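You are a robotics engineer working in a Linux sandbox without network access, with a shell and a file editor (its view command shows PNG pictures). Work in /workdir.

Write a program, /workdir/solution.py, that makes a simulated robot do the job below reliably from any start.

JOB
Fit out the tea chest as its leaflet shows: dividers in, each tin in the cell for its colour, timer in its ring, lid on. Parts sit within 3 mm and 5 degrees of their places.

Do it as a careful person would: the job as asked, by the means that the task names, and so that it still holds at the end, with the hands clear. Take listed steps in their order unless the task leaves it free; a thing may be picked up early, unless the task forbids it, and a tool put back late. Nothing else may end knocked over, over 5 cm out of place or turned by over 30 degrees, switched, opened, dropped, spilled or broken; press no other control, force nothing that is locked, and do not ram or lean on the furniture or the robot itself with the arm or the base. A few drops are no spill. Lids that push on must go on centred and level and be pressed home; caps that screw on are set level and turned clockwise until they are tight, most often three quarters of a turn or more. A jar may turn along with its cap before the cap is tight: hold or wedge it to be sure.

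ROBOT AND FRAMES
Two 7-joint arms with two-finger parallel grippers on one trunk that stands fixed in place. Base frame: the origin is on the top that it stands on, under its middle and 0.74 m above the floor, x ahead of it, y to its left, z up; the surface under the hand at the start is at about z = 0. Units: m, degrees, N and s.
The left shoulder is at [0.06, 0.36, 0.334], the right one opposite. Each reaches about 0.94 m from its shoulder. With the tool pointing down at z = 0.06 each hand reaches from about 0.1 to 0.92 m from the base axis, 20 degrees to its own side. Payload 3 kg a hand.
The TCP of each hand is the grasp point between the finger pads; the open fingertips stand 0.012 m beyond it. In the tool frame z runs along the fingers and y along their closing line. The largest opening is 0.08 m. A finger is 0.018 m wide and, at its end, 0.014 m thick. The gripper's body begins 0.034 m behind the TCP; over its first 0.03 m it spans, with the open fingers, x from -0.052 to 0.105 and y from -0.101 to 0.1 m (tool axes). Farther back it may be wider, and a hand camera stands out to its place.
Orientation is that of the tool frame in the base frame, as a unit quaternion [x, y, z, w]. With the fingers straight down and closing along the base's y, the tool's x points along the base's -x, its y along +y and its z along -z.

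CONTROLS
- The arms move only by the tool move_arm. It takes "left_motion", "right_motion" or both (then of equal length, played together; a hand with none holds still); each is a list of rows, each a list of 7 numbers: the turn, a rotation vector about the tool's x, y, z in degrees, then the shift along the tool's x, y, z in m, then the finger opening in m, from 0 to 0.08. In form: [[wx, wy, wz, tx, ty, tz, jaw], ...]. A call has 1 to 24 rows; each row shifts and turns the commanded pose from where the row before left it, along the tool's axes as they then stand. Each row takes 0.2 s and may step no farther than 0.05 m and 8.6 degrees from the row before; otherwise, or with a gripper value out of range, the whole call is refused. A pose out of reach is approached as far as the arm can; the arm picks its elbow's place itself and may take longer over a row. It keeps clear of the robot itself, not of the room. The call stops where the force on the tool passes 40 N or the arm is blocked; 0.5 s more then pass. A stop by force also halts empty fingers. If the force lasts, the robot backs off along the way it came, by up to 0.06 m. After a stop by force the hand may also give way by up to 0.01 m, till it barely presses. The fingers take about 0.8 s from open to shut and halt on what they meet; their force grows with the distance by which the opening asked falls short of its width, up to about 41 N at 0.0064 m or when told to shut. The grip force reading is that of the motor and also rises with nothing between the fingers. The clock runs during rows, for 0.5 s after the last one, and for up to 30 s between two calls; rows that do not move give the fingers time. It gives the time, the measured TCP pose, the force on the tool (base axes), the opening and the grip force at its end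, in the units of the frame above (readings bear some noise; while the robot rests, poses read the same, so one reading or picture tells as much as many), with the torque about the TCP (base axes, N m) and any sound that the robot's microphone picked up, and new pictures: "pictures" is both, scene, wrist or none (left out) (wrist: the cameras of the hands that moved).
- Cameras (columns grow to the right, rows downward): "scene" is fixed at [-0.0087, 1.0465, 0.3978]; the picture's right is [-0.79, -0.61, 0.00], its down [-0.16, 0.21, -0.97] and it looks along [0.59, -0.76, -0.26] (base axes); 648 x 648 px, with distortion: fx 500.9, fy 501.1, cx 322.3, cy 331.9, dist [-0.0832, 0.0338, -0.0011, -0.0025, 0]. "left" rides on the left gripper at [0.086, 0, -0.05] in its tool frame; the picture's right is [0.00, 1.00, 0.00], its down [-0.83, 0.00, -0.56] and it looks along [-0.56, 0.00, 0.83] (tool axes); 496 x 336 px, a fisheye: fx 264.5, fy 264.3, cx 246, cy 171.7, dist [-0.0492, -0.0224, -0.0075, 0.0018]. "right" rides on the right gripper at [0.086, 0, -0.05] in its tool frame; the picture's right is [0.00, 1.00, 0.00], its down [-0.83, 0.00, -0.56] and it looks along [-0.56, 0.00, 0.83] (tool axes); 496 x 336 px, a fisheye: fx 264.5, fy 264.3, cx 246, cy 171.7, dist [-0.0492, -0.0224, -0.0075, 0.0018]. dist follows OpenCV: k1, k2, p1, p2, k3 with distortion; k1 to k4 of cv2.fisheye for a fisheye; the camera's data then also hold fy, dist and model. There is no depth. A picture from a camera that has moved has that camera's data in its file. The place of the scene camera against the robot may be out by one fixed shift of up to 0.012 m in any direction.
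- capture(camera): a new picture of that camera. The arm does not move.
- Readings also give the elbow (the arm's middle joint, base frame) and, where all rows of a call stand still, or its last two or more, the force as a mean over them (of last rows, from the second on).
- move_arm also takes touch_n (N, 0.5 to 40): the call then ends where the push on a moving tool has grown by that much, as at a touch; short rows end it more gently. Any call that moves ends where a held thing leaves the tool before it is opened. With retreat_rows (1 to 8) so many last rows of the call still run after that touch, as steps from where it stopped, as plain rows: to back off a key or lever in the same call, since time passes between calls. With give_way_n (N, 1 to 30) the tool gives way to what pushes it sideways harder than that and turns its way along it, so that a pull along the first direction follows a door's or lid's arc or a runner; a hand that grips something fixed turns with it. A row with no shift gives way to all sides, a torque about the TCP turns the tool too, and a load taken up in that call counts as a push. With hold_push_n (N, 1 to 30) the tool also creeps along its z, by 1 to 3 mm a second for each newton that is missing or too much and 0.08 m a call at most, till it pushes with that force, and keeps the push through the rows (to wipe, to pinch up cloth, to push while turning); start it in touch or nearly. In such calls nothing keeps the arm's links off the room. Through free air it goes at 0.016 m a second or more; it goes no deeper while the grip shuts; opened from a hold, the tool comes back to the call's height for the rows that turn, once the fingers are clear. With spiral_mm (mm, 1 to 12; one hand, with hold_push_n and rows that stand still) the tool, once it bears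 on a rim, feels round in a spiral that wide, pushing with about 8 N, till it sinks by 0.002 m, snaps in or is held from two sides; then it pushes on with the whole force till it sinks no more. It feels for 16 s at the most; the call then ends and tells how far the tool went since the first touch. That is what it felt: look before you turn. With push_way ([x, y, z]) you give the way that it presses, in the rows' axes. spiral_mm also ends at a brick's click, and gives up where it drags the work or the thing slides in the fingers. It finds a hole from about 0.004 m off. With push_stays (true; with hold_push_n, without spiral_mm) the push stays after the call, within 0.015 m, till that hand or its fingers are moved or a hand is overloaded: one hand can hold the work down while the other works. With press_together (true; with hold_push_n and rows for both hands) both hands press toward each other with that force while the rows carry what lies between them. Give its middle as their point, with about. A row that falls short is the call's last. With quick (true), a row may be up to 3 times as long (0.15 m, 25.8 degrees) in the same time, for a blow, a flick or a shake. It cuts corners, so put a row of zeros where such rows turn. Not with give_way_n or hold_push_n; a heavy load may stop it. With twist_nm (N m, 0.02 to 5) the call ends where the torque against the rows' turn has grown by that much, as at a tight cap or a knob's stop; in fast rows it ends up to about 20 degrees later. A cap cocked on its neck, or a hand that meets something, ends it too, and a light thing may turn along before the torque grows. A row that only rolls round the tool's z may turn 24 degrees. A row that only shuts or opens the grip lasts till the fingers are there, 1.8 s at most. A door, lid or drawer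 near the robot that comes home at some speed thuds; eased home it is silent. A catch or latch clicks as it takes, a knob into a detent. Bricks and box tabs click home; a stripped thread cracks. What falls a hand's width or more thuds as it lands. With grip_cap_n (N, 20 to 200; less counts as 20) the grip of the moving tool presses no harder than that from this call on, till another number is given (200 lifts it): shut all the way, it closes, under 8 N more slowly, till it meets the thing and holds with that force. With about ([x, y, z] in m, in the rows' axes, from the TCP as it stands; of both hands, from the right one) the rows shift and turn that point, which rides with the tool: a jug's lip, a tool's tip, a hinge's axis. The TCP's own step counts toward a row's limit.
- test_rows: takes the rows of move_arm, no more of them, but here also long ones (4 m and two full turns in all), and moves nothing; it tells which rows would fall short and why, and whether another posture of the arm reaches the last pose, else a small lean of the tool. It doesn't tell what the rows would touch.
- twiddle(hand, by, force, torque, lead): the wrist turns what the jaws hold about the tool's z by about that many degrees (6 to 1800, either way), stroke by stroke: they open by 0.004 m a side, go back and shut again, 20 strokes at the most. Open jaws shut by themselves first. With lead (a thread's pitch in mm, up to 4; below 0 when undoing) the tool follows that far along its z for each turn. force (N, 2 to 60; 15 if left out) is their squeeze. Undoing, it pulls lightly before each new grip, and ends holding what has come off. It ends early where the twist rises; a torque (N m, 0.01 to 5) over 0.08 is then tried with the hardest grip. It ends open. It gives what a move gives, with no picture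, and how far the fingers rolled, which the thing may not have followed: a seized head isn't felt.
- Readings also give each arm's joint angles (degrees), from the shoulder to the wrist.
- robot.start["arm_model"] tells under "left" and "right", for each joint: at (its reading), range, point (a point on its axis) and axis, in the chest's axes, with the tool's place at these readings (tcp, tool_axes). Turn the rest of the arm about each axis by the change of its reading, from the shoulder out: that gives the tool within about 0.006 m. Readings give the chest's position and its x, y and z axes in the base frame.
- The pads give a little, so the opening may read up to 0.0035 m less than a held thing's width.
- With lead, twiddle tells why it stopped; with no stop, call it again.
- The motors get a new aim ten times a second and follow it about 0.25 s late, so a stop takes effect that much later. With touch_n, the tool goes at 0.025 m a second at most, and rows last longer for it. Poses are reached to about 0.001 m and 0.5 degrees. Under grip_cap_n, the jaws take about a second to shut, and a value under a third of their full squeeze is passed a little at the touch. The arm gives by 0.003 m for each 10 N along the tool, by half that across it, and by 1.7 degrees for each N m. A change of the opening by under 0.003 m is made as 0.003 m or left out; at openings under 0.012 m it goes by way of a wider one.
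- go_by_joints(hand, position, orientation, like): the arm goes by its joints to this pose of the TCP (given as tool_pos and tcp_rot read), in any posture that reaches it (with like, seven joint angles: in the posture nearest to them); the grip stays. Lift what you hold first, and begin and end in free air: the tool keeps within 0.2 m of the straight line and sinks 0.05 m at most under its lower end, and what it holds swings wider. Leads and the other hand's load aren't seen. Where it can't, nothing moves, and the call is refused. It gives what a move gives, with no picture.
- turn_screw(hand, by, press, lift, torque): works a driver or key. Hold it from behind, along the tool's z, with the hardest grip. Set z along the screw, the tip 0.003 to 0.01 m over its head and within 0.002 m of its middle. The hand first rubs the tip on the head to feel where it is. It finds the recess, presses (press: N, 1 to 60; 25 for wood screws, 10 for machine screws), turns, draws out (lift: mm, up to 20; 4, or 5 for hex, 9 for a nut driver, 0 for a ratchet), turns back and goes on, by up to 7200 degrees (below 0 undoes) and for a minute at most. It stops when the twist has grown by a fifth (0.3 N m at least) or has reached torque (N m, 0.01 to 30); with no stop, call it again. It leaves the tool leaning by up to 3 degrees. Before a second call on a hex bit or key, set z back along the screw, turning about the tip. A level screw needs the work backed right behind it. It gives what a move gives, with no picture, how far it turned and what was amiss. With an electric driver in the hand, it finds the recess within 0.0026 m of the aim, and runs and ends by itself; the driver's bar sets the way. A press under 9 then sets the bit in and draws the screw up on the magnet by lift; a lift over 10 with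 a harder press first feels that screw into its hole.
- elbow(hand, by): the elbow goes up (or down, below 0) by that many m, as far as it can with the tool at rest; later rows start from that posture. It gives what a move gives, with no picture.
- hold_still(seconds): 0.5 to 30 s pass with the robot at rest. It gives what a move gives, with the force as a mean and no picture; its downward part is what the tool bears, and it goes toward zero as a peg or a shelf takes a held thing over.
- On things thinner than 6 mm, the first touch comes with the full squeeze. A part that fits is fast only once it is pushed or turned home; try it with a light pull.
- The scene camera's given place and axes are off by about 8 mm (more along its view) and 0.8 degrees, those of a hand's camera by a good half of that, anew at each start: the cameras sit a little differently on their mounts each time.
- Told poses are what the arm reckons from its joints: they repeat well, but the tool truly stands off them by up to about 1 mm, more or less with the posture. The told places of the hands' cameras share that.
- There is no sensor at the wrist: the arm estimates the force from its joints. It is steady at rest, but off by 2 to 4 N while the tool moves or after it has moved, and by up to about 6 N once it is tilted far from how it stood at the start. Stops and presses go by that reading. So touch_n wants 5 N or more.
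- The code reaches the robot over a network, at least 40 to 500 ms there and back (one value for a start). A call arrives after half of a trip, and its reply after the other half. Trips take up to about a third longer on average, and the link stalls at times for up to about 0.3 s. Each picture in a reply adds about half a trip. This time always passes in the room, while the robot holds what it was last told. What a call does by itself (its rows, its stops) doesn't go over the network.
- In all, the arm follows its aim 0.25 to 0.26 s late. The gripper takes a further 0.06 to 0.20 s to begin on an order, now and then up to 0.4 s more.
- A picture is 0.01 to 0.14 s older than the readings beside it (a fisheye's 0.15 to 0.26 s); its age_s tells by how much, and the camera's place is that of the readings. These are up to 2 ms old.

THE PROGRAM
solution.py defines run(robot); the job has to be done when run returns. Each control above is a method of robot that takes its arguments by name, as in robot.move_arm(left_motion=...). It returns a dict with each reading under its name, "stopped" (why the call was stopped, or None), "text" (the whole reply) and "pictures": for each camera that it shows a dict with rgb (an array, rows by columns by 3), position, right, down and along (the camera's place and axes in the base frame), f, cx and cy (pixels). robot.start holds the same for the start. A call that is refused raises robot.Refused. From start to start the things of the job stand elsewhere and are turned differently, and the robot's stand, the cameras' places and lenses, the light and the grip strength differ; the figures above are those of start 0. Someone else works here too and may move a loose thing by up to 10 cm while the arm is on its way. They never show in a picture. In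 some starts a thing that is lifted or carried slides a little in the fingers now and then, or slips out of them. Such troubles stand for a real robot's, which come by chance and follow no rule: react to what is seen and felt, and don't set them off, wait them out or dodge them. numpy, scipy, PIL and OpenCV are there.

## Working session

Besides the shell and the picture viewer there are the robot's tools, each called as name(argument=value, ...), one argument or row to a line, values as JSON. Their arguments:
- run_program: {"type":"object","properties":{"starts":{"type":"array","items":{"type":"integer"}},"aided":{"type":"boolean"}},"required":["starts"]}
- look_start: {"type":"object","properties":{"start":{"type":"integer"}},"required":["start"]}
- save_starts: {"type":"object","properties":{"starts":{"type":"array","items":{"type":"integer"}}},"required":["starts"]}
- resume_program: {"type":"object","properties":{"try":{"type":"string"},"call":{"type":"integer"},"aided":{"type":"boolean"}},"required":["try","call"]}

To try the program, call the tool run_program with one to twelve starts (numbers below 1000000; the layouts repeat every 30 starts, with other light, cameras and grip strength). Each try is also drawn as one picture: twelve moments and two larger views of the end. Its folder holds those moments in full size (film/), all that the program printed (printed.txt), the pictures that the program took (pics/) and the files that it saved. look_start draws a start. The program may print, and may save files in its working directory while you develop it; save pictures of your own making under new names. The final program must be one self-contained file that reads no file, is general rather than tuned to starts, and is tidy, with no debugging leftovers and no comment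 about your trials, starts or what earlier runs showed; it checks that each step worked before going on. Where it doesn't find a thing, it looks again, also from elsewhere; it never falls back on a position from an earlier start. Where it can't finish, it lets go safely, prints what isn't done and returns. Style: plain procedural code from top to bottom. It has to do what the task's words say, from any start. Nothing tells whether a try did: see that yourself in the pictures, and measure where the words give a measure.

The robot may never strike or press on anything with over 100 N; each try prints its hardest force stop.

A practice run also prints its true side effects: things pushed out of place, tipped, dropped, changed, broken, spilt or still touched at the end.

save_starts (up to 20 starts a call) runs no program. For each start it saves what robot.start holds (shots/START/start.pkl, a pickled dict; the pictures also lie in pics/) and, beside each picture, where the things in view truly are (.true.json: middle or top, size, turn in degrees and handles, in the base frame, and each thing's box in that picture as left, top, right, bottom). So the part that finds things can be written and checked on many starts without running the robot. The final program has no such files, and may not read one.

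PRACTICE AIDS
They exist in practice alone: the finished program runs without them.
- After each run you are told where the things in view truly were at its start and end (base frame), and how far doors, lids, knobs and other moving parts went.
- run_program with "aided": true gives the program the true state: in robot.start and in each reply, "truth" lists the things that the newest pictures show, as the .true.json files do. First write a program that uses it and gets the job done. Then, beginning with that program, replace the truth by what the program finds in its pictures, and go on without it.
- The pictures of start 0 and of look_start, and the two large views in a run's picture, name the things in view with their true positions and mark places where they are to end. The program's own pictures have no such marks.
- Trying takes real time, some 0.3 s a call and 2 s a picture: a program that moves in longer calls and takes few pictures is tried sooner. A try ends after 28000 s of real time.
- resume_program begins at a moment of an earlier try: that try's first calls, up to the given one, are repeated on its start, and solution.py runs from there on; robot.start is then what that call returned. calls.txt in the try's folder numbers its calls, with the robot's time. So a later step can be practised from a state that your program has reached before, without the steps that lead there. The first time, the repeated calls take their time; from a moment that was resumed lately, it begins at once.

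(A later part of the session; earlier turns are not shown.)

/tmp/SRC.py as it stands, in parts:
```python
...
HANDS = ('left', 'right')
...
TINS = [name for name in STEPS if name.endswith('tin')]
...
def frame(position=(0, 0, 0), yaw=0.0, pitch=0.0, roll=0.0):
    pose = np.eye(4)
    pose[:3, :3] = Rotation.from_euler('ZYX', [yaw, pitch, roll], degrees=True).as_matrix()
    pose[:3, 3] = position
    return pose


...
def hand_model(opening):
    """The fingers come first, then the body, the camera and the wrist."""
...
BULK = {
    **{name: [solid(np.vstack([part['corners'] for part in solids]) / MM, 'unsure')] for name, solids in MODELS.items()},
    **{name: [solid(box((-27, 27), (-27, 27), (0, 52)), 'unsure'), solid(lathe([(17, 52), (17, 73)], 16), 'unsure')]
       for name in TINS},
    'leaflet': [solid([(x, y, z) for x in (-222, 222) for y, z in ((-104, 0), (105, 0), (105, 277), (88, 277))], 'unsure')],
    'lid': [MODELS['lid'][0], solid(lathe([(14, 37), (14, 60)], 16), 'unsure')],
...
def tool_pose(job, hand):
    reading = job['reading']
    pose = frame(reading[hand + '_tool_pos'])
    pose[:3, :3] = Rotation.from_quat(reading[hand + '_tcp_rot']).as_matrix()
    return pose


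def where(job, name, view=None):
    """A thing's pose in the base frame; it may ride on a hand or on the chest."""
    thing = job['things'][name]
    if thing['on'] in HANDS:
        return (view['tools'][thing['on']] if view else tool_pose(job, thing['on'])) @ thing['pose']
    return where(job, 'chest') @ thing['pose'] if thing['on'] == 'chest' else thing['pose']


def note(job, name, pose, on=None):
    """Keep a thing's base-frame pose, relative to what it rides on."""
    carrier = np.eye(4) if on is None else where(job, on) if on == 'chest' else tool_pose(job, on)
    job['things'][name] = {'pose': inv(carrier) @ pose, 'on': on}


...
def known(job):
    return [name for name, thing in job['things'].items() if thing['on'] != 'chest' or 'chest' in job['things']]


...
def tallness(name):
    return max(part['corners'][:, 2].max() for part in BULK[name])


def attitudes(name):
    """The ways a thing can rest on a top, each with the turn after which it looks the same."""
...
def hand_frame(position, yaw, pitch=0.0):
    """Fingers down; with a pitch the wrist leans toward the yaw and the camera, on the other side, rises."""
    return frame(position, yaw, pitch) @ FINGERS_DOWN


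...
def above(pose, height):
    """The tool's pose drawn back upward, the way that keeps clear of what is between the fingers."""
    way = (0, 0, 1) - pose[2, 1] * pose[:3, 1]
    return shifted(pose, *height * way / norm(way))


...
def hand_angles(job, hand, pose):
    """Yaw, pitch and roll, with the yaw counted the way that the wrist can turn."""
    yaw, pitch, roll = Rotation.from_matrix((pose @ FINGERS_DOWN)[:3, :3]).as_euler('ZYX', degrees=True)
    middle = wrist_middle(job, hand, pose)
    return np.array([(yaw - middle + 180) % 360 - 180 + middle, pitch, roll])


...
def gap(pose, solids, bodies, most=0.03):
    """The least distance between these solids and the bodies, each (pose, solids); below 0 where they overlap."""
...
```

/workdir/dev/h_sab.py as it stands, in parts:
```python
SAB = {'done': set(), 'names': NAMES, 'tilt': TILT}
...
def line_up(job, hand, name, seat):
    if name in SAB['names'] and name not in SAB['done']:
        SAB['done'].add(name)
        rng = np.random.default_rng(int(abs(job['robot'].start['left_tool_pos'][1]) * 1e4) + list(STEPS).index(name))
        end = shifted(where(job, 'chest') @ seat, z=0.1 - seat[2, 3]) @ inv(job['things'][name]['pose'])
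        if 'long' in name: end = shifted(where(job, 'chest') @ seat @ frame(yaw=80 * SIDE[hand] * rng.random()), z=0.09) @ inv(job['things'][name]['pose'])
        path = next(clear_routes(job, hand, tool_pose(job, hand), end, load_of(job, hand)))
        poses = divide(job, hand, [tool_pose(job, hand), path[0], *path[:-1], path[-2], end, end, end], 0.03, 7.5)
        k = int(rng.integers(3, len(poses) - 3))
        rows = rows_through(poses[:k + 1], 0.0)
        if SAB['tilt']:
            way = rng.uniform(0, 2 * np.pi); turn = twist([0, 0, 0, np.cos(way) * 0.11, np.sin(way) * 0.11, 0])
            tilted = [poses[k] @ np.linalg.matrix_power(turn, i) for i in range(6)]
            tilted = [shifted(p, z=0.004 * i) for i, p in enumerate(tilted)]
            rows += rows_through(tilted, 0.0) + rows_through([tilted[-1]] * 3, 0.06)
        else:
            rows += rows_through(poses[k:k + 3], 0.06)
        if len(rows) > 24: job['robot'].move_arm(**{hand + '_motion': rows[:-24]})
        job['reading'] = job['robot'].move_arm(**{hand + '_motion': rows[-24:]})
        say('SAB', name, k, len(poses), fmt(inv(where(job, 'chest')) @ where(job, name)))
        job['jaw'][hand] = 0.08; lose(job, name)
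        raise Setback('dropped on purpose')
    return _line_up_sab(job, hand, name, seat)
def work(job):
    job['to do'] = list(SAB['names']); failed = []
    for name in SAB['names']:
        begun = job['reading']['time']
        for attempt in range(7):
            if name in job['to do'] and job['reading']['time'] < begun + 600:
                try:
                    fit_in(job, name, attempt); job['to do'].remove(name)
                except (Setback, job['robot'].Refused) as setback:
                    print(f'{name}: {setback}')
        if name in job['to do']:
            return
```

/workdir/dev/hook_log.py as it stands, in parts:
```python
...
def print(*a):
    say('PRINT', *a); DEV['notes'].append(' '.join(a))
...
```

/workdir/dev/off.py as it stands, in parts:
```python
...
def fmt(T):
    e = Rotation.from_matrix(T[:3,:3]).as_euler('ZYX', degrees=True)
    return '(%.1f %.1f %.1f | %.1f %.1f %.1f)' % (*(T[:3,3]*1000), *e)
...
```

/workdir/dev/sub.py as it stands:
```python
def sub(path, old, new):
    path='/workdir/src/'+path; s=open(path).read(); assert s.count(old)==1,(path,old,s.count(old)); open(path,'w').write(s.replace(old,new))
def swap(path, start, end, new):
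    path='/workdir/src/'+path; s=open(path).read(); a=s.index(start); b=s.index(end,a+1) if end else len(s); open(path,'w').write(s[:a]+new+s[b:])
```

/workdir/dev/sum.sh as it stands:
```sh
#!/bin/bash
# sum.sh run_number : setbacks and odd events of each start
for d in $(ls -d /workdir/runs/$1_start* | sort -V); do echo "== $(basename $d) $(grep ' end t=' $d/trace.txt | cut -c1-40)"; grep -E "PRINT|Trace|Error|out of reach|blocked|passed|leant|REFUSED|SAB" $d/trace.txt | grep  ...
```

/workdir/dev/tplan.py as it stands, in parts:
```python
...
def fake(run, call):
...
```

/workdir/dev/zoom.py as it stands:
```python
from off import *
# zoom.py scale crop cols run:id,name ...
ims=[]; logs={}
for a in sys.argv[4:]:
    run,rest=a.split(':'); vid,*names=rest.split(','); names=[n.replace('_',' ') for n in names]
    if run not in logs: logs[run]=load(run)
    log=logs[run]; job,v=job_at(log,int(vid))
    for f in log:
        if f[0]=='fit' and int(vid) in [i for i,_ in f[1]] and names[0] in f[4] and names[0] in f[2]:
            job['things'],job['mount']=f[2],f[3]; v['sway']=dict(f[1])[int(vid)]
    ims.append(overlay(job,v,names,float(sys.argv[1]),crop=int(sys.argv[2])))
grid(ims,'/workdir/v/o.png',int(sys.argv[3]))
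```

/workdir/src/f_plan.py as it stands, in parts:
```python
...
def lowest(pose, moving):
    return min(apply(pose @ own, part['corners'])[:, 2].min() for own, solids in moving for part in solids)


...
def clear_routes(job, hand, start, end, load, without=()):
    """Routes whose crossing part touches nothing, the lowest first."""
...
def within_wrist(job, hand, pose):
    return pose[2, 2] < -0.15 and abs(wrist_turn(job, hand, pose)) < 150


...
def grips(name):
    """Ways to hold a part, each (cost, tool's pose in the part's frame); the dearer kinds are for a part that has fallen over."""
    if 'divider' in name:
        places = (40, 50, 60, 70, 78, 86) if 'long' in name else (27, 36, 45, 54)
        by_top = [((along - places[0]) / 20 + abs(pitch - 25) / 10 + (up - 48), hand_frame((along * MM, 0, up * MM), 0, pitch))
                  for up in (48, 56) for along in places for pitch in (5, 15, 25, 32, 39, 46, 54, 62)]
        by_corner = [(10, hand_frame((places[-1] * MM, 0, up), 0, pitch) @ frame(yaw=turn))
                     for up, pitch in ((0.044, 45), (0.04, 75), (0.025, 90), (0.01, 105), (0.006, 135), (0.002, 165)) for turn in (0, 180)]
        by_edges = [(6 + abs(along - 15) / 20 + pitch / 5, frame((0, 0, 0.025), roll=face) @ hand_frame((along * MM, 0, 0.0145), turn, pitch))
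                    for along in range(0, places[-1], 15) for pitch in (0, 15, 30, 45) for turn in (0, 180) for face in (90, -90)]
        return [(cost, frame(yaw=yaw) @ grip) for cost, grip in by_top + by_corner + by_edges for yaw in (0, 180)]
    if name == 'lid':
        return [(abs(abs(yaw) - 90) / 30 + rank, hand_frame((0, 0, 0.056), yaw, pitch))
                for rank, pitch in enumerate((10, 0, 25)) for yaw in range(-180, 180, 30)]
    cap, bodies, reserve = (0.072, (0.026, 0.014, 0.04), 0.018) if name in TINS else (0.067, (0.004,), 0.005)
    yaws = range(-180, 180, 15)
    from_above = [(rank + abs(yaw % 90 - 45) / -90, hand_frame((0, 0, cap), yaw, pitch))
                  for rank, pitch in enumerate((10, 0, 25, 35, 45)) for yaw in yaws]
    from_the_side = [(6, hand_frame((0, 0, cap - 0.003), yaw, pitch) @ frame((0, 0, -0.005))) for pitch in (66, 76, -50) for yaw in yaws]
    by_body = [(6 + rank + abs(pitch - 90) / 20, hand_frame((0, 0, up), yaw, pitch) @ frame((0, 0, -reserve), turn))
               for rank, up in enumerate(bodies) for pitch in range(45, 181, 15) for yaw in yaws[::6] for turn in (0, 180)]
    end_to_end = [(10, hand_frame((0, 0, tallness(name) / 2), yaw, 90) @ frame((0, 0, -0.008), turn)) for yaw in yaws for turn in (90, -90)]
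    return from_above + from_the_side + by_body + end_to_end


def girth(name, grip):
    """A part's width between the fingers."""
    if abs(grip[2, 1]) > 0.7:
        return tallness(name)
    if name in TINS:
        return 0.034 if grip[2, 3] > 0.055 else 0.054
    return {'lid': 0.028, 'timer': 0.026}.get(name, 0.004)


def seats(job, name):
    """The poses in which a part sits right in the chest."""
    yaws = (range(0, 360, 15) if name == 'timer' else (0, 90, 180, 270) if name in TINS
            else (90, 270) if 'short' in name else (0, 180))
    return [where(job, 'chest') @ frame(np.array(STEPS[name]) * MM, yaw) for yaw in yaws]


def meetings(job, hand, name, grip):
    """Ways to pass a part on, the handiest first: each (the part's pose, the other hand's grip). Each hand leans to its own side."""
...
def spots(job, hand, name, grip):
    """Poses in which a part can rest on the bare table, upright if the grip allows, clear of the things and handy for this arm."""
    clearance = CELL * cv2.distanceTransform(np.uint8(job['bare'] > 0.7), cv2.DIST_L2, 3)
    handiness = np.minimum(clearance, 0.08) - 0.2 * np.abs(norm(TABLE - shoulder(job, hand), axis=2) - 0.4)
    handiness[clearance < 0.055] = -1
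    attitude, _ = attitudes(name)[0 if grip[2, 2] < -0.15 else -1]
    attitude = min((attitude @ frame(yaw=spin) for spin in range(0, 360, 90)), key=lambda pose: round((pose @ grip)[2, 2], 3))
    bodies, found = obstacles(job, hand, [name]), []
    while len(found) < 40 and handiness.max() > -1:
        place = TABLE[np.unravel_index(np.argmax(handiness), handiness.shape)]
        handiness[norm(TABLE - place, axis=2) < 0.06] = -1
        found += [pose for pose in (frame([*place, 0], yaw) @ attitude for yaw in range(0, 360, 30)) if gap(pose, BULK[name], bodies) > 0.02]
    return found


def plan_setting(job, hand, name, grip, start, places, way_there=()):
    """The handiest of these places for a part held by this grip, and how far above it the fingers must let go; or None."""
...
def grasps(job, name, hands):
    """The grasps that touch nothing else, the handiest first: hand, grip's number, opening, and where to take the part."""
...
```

```bash
cd /workdir/dev; python zoom.py 2 260 3 023_start53:399,timer 023_start53:402,timer 023_start54:300,timer 023_start54:303,timer 023_start57:177,blue_tin 023_start57:183,blue_tin
```

```text
(no output)
```

View /workdir/v/o.png

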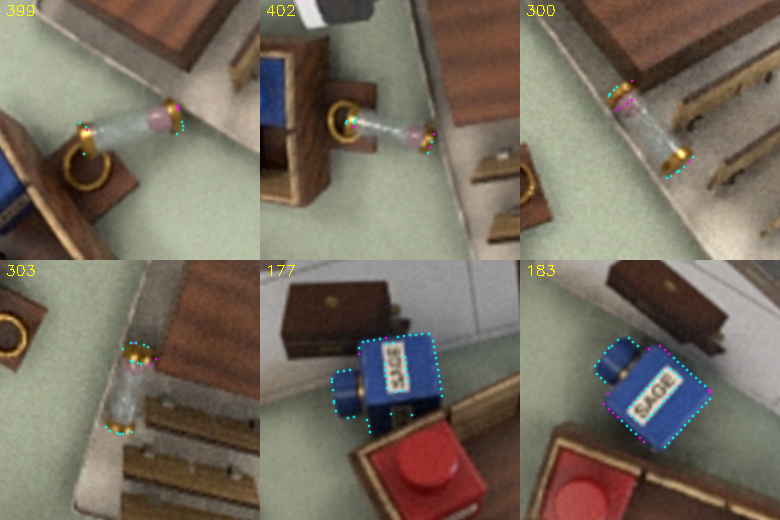

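```bash
cd /workdir/dev; cat off.py; cat > twhy.py <<'E'
import off
from tplan import *
# twhy.py run:call:name : which grips are blocked by what
for a in sys.argv[1:]:
    run,call,name=a.split(':'); name=name.replace('_',' '); job=fake(run,int(call))
    pose=where(job,name); print(a,fmt(pose),'axis',pose[:3,2].round(2)); out=[]
    for hand in HANDS:
        for n,(c,g) in enumerate(grips(name)):
            T=pose@g
            if not within_wrist(job,hand,T): continue
            op=min(girth(name,g)+0.009,0.08); mv=[(np.eye(4),hand_model(op))]
            steps=[above(T,u) for u in (0,0.015,0.03)]
            lo=min(lowest(p,mv) for p in steps)
            gaps={o:min(gap(p,hand_model(op),[(where(job,o),BULK[o])]) for p in steps) for o in known(job)}
            gaps['table']=lo; w=min(gaps,key=gaps.get)
            out.append((-gaps[w],hand,n,round(c,1),w,hand_angles(job,hand,T).round(0),(g[:3,3]*1000).round(0)))
    out.sort(key=lambda e:e[0])
    for e in out[:8]: print('  %.1f'%(-e[0]*1000),*e[1:])
E
python twhy.py 023_start53:405:timer 023_start54:306:timer 023_start57:186:blue_tin
```

```text
"""offline helpers: load solution modules (no hooks) and logs"""
import pickle, glob, sys, copy, time
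import numpy as np
src=''.join(open(f).read()+'\n\n' for f in sorted(glob.glob('/workdir/src/[a-z]_*.py')))
exec(compile(src,'SRC','exec'),globals())
open('/tmp/SRC.py','w').write(src)
def fmt(T):
    e = Rotation.from_matrix(T[:3,:3]).as_euler('ZYX', degrees=True)
    return '(%.1f %.1f %.1f | %.1f %.1f %.1f)' % (*(T[:3,3]*1000), *e)
def load(run):
    return pickle.load(open('/workdir/runs/%s/log.pkl'%run,'rb'))
def fat(v,job=None):
    v=dict(v); v['rgb']=v['rgb'].astype(np.float32); v['angles']=np.linspace(0,1.3,600)
    v['hands']={h:hand_model(v['widths'][h]) for h in HANDS}
    if job is not None:
        if v.get('balanced'): job['balance'][v['hand']]=np.float32([1,1,1])
        develop(job,v)
    return v
def views_of(log):
    return {e[1]['id']:e for e in log if e[0]=='view'}
def job_at(log, vid, after=False):
    e=views_of(log)[vid]; things,mount=e[2],e[3]; v=fat(e[1])
    if after:
        for f in log:
            if f[0]=='fit' and vid in [i for i,_ in f[1]]:
                things,mount=f[2],f[3]; v['sway']=dict(f[1])[vid]; break
    job={'leads':{},'things':copy.deepcopy(things),'mount':dict(mount),'balance':{},'slack':dict.fromkeys(HANDS,spread(0.15,0.015))}
    if not v.get('balanced'):
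        first=[e[1] for e in log if e[0]=='view' and e[1]['hand']==v['hand']][0]; fat(first,job)
    sway=v['sway']; v=fat(e[1],job); v['sway']=sway
    return job, v
def overlay(job,v,names=None,scale=2,gain=1.0,crop=None):
    im=np.clip(v['rgb'][...,::-1]*gain,0,255).astype(np.uint8); im=cv2.resize(im,None,fx=scale,fy=scale,interpolation=cv2.INTER_CUBIC)
    for k,n in enumerate(names if names is not None else job['things']):
        try: e=outline(job,v,n)
        except Exception as x: print(n,x); continue
        if not len(e['pixels']): continue
        o,st=measure(v,e,2); good=(np.abs(o)<0.8)&(st>0.1)
        for p,g in zip(e['pixels'],good): cv2.circle(im,tuple(np.round((p+0.5)*scale-0.5).astype(int).tolist()),1,[(255,255,0),(0,255,0),(0,255,255),(255,255,255)][k%4] if g else (255,0,255),-1 if scale>1.6 else 1)
    if crop:
        c=(project(v,(inv(camera_pose(job,v))@where(job,names[0],v)@[0,0,0.035,1])[:3])*scale).astype(int)
        im=cv2.getRectSubPix(im,(crop,crop),(float(c[0]),float(c[1])))
    im=np.ascontiguousarray(im[::-1,::-1]); cv2.putText(im,str(v.get('id','')),(5,15),0,0.5,(0,255,255),1)
    return im
def grid(ims,out,cols=2):
    ims=list(ims)
    while len(ims)%cols: ims.append(ims[0]*0)
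    cv2.imwrite(out,np.vstack([np.hstack(ims[i:i+cols]) for i in range(0,len(ims),cols)]))
if __name__=='__main__':
    # off.py run:id[,names] ...
    ims=[]; logs={}
    for a in sys.argv[1:]:
        run,rest=a.split(':'); vid,*names=rest.split(',')
        log=logs.setdefault(run,None) or load(run); logs[run]=log
        job,v=job_at(log,int(vid),True)
        ims.append(overlay(job,v,[n.replace('_',' ') for n in names],1.3))
    grid(ims,'/workdir/v/o.png',2)
023_start53:405:timer (313.5 -229.1 13.1 | 143.9 36.0 67.8) axis [0.37 0.88 0.31]
  -8.2 left 165 6 blue tin [-111.    4.   -7.] [-3.  3. 65.]
  -8.7 left 164 6 blue tin [-115.    4.    8.] [-2.  4. 65.]
  -10.4 left 166 6 blue tin [-107.    5.  -21.] [-4.  2. 65.]
  -10.8 left 308 10 second short divider [-216.   36.  -22.] [ 0.  8. 35.]
  -10.8 left 310 10 second short divider [-210.   22.  -19.] [-2.  8. 35.]
  -10.8 left 311 10 second short divider [-30. -22.  19.] [-2.  8. 35.]
  -10.8 right 308 10 second short divider [144.  36. -22.] [ 0.  8. 35.]
  -10.8 right 310 10 second short divider [150.  22. -19.] [-2.  8. 35.]
023_start54:306:timer (267.7 -214.8 16.1 | 107.4 -65.4 86.6) axis [0.97 0.25 0.02]
  1.3 left 296 10 second short divider [-256.   25.   -2.] [ 8.  0. 35.]
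  1.3 right 296 10 second short divider [104.  25.  -2.] [ 8.  0. 35.]
  1.3 left 298 10 second short divider [-256.   10.   -1.] [ 8.  2. 35.]
  1.3 right 298 10 second short divider [104.  10.  -1.] [ 8.  2. 35.]
  1.3 left 299 10 second short divider [-76. -10.   1.] [ 8.  2. 35.]
  1.3 left 294 10 second short divider [-257.   40.   -2.] [ 8. -2. 35.]
  1.3 right 294 10 second short divider [103.  40.  -2.] [ 8. -2. 35.]
  -4.1 left 220 6.0 table [-166.    1.   25.] [5. 0. 4.]
023_start57:186:blue_tin (453.4 -0.6 27.1 | 167.1 -0.6 90.9) axis [ 0.22  0.97 -0.02]
  -10.2 left 136 6 leaflet [-115.  -22.   32.] [ 2.  4. 71.]
  -10.2 right 136 6 leaflet [245. -22.  32.] [ 2.  4. 71.]
  -13.1 left 160 6 chest [-110.  -13.   30.] [ 2.  4. 70.]
  -13.1 right 160 6 chest [250. -13.  30.] [ 2.  4. 70.]
  -13.4 left 469 10 red tin [-13.   1.  -1.] [ 0.  8. 36.]
  -13.4 right 469 10 red tin [-13.   1.  -1.] [ 0.  8. 36.]
  -14.1 left 466 10 leaflet [-193.   14.    1.] [ 2.  8. 36.]
  -14.1 right 466 10 leaflet [167.  14.   1.] [ 2.  8. 36.]
```

```bash
cd /workdir/dev; cat > tcover.py <<'E'
import off
from tplan import *
import re
# tcover.py kind n : share of random lying poses that have a free grasp
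kind,n=sys.argv[1],int(sys.argv[2]); rng=np.random.default_rng(1); runs=['021_start%d'%s for s in (43,44,45,46,47,48,49,50,52)]
cases=[]
for run in runs:
    for line in open('/workdir/runs/%s/trace.txt'%run):
        m=re.match(r' *(\d+) > (.*) 0 t=',line)
        if m and kind in m[2]: cases.append((run,int(m[1]),m[2]))
ok=0; miss=[]; t0=time.time()
for k in range(n):
    run,call,name=cases[rng.integers(len(cases))]; job=fake(run,call)
    if name not in job['things']: continue
    a,b=where(job,name)[:3,3],seats(job,name)[0][:3,3]
    others=[(where(job,o),BULK[o]) for o in known(job) if o!=name]
    while True:
        p=a+(b-a)*rng.random()+rng.normal(0,0.05,3); p[2]=0.001
        pose=frame(p,rng.uniform(0,360))@attitudes(name)[-1][0]@frame(yaw=rng.uniform(0,360) if name=='timer' else 0)
        if gap(pose,BULK[name],others)>0.001 and abs((inv(where(job,'chest'))@pose)[:2,3]/(0.1,0.07)).max()>1: break
    note(job,name,pose)
    g=next(grasps(job,name,HANDS),None)
    if g: ok+=1
    else:
        c=inv(where(job,'chest'))@pose@frame((0,0,0.035))
        print('miss',k,run,name,(pose@[0,0,0.035,1])[:2].round(3),'in chest frame',c[:2,3].round(3),'axis',c[:2,2].round(1),flush=True)
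print(ok,'of',n,'%.0fs'%(time.time()-t0))
E
(timeout 550 python tcover.py tin 100 > /tmp/c1.txt &  timeout 550 python tcover.py timer 60 > /tmp/c2.txt; wait); cat /tmp/c1.txt /tmp/c2.txt
```

```text
miss 0 021_start46 black tin [0.33  0.234] in chest frame [-0.161  0.022] axis [-0.1 -1. ]
miss 8 021_start45 green tin [0.324 0.182] in chest frame [-0.156  0.   ] axis [-0.7  0.7]
miss 45 021_start50 blue tin [0.324 0.323] in chest frame [-0.148  0.029] axis [-0.9  0.5]
miss 79 021_start46 green tin [0.345 0.21 ] in chest frame [-0.136  0.035] axis [-0.3 -1. ]
96 of 100 51s
miss 5 021_start49 timer [ 0.397 -0.147] in chest frame [0.221 0.102] axis [0.3 1. ]
miss 8 021_start46 timer [ 0.303 -0.294] in chest frame [ 0.365 -0.035] axis [ 0.1 -1. ]
miss 10 021_start52 timer [ 0.303 -0.336] in chest frame [ 0.298 -0.097] axis [-0.7  0.7]
miss 11 021_start49 timer [ 0.355 -0.073] in chest frame [0.147 0.06 ] axis [1.  0.1]
miss 13 021_start52 timer [ 0.33 -0.18] in chest frame [ 0.146 -0.054] axis [-0.8 -0.6]
miss 26 021_start46 timer [ 0.284 -0.208] in chest frame [ 0.278 -0.048] axis [-0.1  1. ]
miss 30 021_start52 timer [ 0.307 -0.338] in chest frame [ 0.301 -0.093] axis [-0.6  0.8]
miss 36 021_start46 timer [ 0.301 -0.209] in chest frame [ 0.28  -0.032] axis [-0.8  0.5]
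miss 38 021_start44 timer [ 0.297 -0.173] in chest frame [ 0.242 -0.054] axis [0.6 0.8]
miss 40 021_start47 timer [ 0.342 -0.306] in chest frame [0.424 0.063] axis [ 1.  -0.1]
miss 41 021_start43 timer [ 0.39 -0.24] in chest frame [0.215 0.095] axis [-0.2 -1. ]
miss 46 021_start45 timer [ 0.276 -0.166] in chest frame [ 0.188 -0.072] axis [-1.   0.2]
miss 51 021_start43 timer [ 0.313 -0.362] in chest frame [0.337 0.017] axis [ 0.2 -1. ]
47 of 60 76s
```

```bash
cd /workdir/dev; cat sub.py; python - <<'E'
from sub import *
swap('f_plan.py',"    cap, bodies, reserve = (0.072","def girth",'''    yaws = range(-180, 180, 15)
    cap, bodies, sides, reserves = ((0.072, (0.026, 0.014, 0.04), yaws[::6], (0.018, 0.029)) if name in TINS
                                    else (0.067, (0.004, 0.066), yaws, (0.005, 0.009)))
    from_above = [(rank + abs(yaw % 90 - 45) / -90, hand_frame((0, 0, cap), yaw, pitch))
                  for rank, pitch in enumerate((10, 0, 25, 35, 45)) for yaw in yaws]
    from_the_side = [(6, hand_frame((0, 0, cap - 0.003), yaw, pitch) @ frame((0, 0, -0.005))) for pitch in (66, 76, -50) for yaw in yaws]
    by_body = [(6 + rank + 6 * shallow + abs(pitch - 90) / 20, hand_frame((0, 0, up), yaw, pitch) @ frame((0, 0, -reserve), turn))
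               for shallow, reserve in enumerate(reserves) for rank, up in enumerate(bodies)
               for pitch in range(30, 181, 15) for yaw in sides for turn in (0, 180)]
    end_to_end = [(10 + 6 * shallow, hand_frame((0, 0, tallness(name) / 2), yaw, 90) @ frame((0, 0, -reserve), turn))
                  for shallow, reserve in enumerate((0.008, 0.021 if name in TINS else 0.016)) for yaw in yaws for turn in (90, -90)]
    return from_above + from_the_side + by_body + end_to_end


''')
E
sed -n '/^def grips/,/^def seats/p' ../src/f_plan.py | tail -32
(timeout 550 python tcover.py tin 200 > /tmp/c1.txt &  timeout 550 python tcover.py timer 60 > /tmp/c2.txt; wait); cat /tmp/c1.txt /tmp/c2.txt
```

```text
def sub(path, old, new):
    path='/workdir/src/'+path; s=open(path).read(); assert s.count(old)==1,(path,old,s.count(old)); open(path,'w').write(s.replace(old,new))
def swap(path, start, end, new):
    path='/workdir/src/'+path; s=open(path).read(); a=s.index(start); b=s.index(end,a+1) if end else len(s); open(path,'w').write(s[:a]+new+s[b:])
        by_corner = [(10, hand_frame((places[-1] * MM, 0, up), 0, pitch) @ frame(yaw=turn))
                     for up, pitch in ((0.044, 45), (0.04, 75), (0.025, 90), (0.01, 105), (0.006, 135), (0.002, 165)) for turn in (0, 180)]
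        by_edges = [(6 + abs(along - 15) / 20 + pitch / 5, frame((0, 0, 0.025), roll=face) @ hand_frame((along * MM, 0, 0.0145), turn, pitch))
                    for along in range(0, places[-1], 15) for pitch in (0, 15, 30, 45) for turn in (0, 180) for face in (90, -90)]
        return [(cost, frame(yaw=yaw) @ grip) for cost, grip in by_top + by_corner + by_edges for yaw in (0, 180)]
    if name == 'lid':
        return [(abs(abs(yaw) - 90) / 30 + rank, hand_frame((0, 0, 0.056), yaw, pitch))
                for rank, pitch in enumerate((10, 0, 25)) for yaw in range(-180, 180, 30)]
    yaws = range(-180, 180, 15)
    cap, bodies, sides, reserves = ((0.072, (0.026, 0.014, 0.04), yaws[::6], (0.018, 0.029)) if name in TINS
                                    else (0.067, (0.004, 0.066), yaws, (0.005, 0.009)))
    from_above = [(rank + abs(yaw % 90 - 45) / -90, hand_frame((0, 0, cap), yaw, pitch))
                  for rank, pitch in enumerate((10, 0, 25, 35, 45)) for yaw in yaws]
    from_the_side = [(6, hand_frame((0, 0, cap - 0.003), yaw, pitch) @ frame((0, 0, -0.005))) for pitch in (66, 76, -50) for yaw in yaws]
    by_body = [(6 + rank + 6 * shallow + abs(pitch - 90) / 20, hand_frame((0, 0, up), yaw, pitch) @ frame((0, 0, -reserve), turn))
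               for shallow, reserve in enumerate(reserves) for rank, up in enumerate(bodies)
               for pitch in range(30, 181, 15) for yaw in sides for turn in (0, 180)]
    end_to_end = [(10 + 6 * shallow, hand_frame((0, 0, tallness(name) / 2), yaw, 90) @ frame((0, 0, -reserve), turn))
                  for shallow, reserve in enumerate((0.008, 0.021 if name in TINS else 0.016)) for yaw in yaws for turn in (90, -90)]
    return from_above + from_the_side + by_body + end_to_end


def girth(name, grip):
    """A part's width between the fingers."""
    if abs(grip[2, 1]) > 0.7:
        return tallness(name)
    if name in TINS:
        return 0.034 if grip[2, 3] > 0.055 else 0.054
    return {'lid': 0.028, 'timer': 0.026}.get(name, 0.004)


def seats(job, name):
miss 199 021_start52 red tin [0.45 0.3 ] in chest frame [-0.319  0.113] axis [0.9 0.3]
199 of 200 66s
60 of 60 43s
```

```bash
cd /workdir/dev; python - <<'E'
from sub import *
swap('f_plan.py',"    by_body = [(6 + rank","    end_to_end",'''    by_body = [(6 + rank + 6 * shallow + abs(pitch - 90) / 20, hand_frame((0, 0, up), yaw, pitch) @ frame((0, 0, -reserve), turn))
               for shallow, reserve in enumerate(reserves) for rank, up in enumerate(bodies)
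               for pitch in (range(60, 121, 15) if shallow else range(45, 181, 15)) for yaw in sides for turn in (0, 180)]
''')
sub('f_plan.py',"for spin in range(0, 360, 90)), key=","for spin in range(0, 360, 15 if name == 'timer' else 90)),\n                   key=")
E
(timeout 550 python tcover.py tin 200 > /tmp/c1.txt &  timeout 550 python tcover.py timer 60 > /tmp/c2.txt; wait); cat /tmp/c1.txt /tmp/c2.txt; python tplan.py 023_start53:405:timer 023_start54:306:timer 023_start57:186:blue_tin; N=5 W=100 ./sum.sh 021
```

```text
miss 199 021_start52 red tin [0.45 0.3 ] in chest frame [-0.319  0.113] axis [0.9 0.3]
199 of 200 57s
60 of 60 34s
023_start53:405:timer (313.5 -229.1 13.1 | 143.9 36.0 67.8) right 1193 cost 13.5 0.044 [63. 12. -8.] 4 tests 7s
   meet [ 90. -30.  -0.] [-90. -30.   0.] (0.0 0.0 67.0 | -60.0 0.0 180.0)
   meet [115. -30.   0.] [-65. -30.   0.] (0.0 0.0 67.0 | -60.0 0.0 180.0)
   meet [ 65. -30.   0.] [-115.  -30.    0.] (0.0 0.0 67.0 | -60.0 0.0 180.0)
   meet [140. -30.  -0.] [-40. -30.   0.] (0.0 0.0 67.0 | -60.0 0.0 180.0)
023_start54:306:timer (267.7 -214.8 16.1 | 107.4 -65.4 86.6) right 363 cost 6.0 0.034999999999999996 [ 14.  -1. -10.] 6 tests 9s
   meet [ 87. -40.   2.] [-110.  -38.   12.] (0.0 0.0 67.0 | 180.0 -10.0 180.0)
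   meet [103. -43.  -9.] [-11. -10. -43.] (0.0 0.0 67.0 | -90.0 -10.0 -180.0)
   meet [ 83. -40.   4.] [-128.  -34.   23.] (0.0 0.0 67.0 | 165.0 -10.0 180.0)
   meet [ 90. -40.  -0.] [-90. -40.  -0.] (0.0 0.0 67.0 | -165.0 -10.0 -180.0)
== 021_start40 453  end t=971 real 1526
241  PRINT red tin: the red tin slipped out of the fingers
301  PRINT green tin: the green tin slipped out of the fingers
352  PRINT blue tin: the blue tin is not where it was
409  PRINT yellow tin: the yellow tin is not where it was
439  PRINT yellow tin: the yellow tin slipped out of the fingers
== 021_start43 529  end t=1147 real 1851
333  PRINT yellow tin: the yellow tin slipped out of the fingers
513  !! right  the force on the tool passed its limit at 40 N (the reading  [0.5, -3.4, -0.9] [0.297
== 021_start44 496  end t=934 real 1554
== 021_start45 496  end t=1022 real 1700
== 021_start46 532  end t=1079 real 1767
238  PRINT red tin: the red tin is not where it was
271  !! left  the force on the tool passed its limit at 40 N (the reading  [-2.3, -0.2, 1.3] [0.3441
517  !! right  the force on the tool passed its limit at 43 N (the reading  [0.8, 1.7, -3.0] [0.3217
== 021_start47 515  end t=1174 real 1886
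== 021_start48 1662  end t=1269 real 3050
101  PRINT long divider: the long divider slipped out of the fingers
281  PRINT long divider: there is no way to take hold of the long divider
1662  PRINT Not done: long divider, first short divider, second short divider, red tin, green tin, b
== 021_start49 512  end t=1066 real 1763
== 021_start50 590  end t=854 real 1490
252  PRINT red tin: the red tin slipped out of the fingers
433  PRINT orange tin: the orange tin slipped out of the fingers
459  PRINT orange tin: there is no way to take hold of the orange tin
590  PRINT Not done: orange tin, timer, lid
== 021_start52 520  end t=1158 real 1836Traceback (most recent call last):
  File "/workdir/dev/tplan.py", line 22, in <module>
    hand,number,opening=plan_grasp(job,name); c,g=grips(name)[number]
    ^^^^^^^^^^^^^^^^^^^
TypeError: cannot unpack non-iterable NoneType object
```

```bash
cd /workdir/dev; python twhy.py 023_start57:186:blue_tin; cat > /tmp/t.py <<'E'
import sys; sys.path.insert(0,'/workdir/dev')
import off
from tplan import *
job=fake('023_start57',186); name='blue tin'; pose=where(job,name)
for hand,number,opening,goal in grasps(job,name,HANDS):
    g=grips(name)[number][1]
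    path=next(clear_routes(job,hand,tool_pose(job,hand),above(pose@g,0.06),[]),None)
    places=(seats(job,name) if goal=='seat' else spots(job,hand,name,g) if goal=='table' else [p for p,_ in meetings(job,hand,name,g)])
    print(hand,number,opening,goal,path is not None,len(places),bool(plan_setting(job,hand,name,g,pose@g,places,[pose@g])))
E
python /tmp/t.py
```

```text
023_start57:186:blue_tin (453.4 -0.6 27.1 | 167.1 -0.6 90.9) axis [ 0.22  0.97 -0.02]
  -0.4 left 637 16 red tin [-13.   1.  -1.] [ 0. 21. 37.]
  -0.4 right 637 16 red tin [-13.   1.  -1.] [ 0. 21. 37.]
  -5.7 left 634 16 red tin [-193.   14.    1.] [ 5. 20. 37.]
  -5.7 right 634 16 red tin [167.  14.   1.] [ 5. 20. 37.]
  -10.2 left 136 6 leaflet [-115.  -22.   32.] [ 2.  4. 71.]
  -10.2 right 136 6 leaflet [245. -22.  32.] [ 2.  4. 71.]
  -10.2 left 639 16 leaflet [-13.  16.  -1.] [-5. 20. 36.]
  -10.2 right 639 16 leaflet [-13.  16.  -1.] [-5. 20. 36.]
```

```bash
cd /workdir/dev; python - <<'E'
from sub import *
sub('f_plan.py',"0.021 if name in TINS else 0.016","0.023 if name in TINS else 0.016")
E
python - <<'E'
s=open('/workdir/dev/h_sab.py').read()
s=s[:s.index('def work(job):')]
s=s.replace("    if name in SAB['names'] and","    if SAB['names'] is None:\n        pick = np.random.default_rng(int(abs(job['robot'].start['left_tool_pos'][0]) * 1e4)); SAB['names'] = [*pick.choice(TINS[1:], 2, replace=False), 'timer', 'lid']\n    SAB['tilt'] = name in TINS\n    if name in SAB['names'] and").replace('NAMES','None').replace('TILT','True')
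open('/workdir/dev/h_sab2.py','w').write(s)
E
cd ..; dev/build.sh dev/hook_log.py dev/h_sab2.py
```

```text
1512 lines
```

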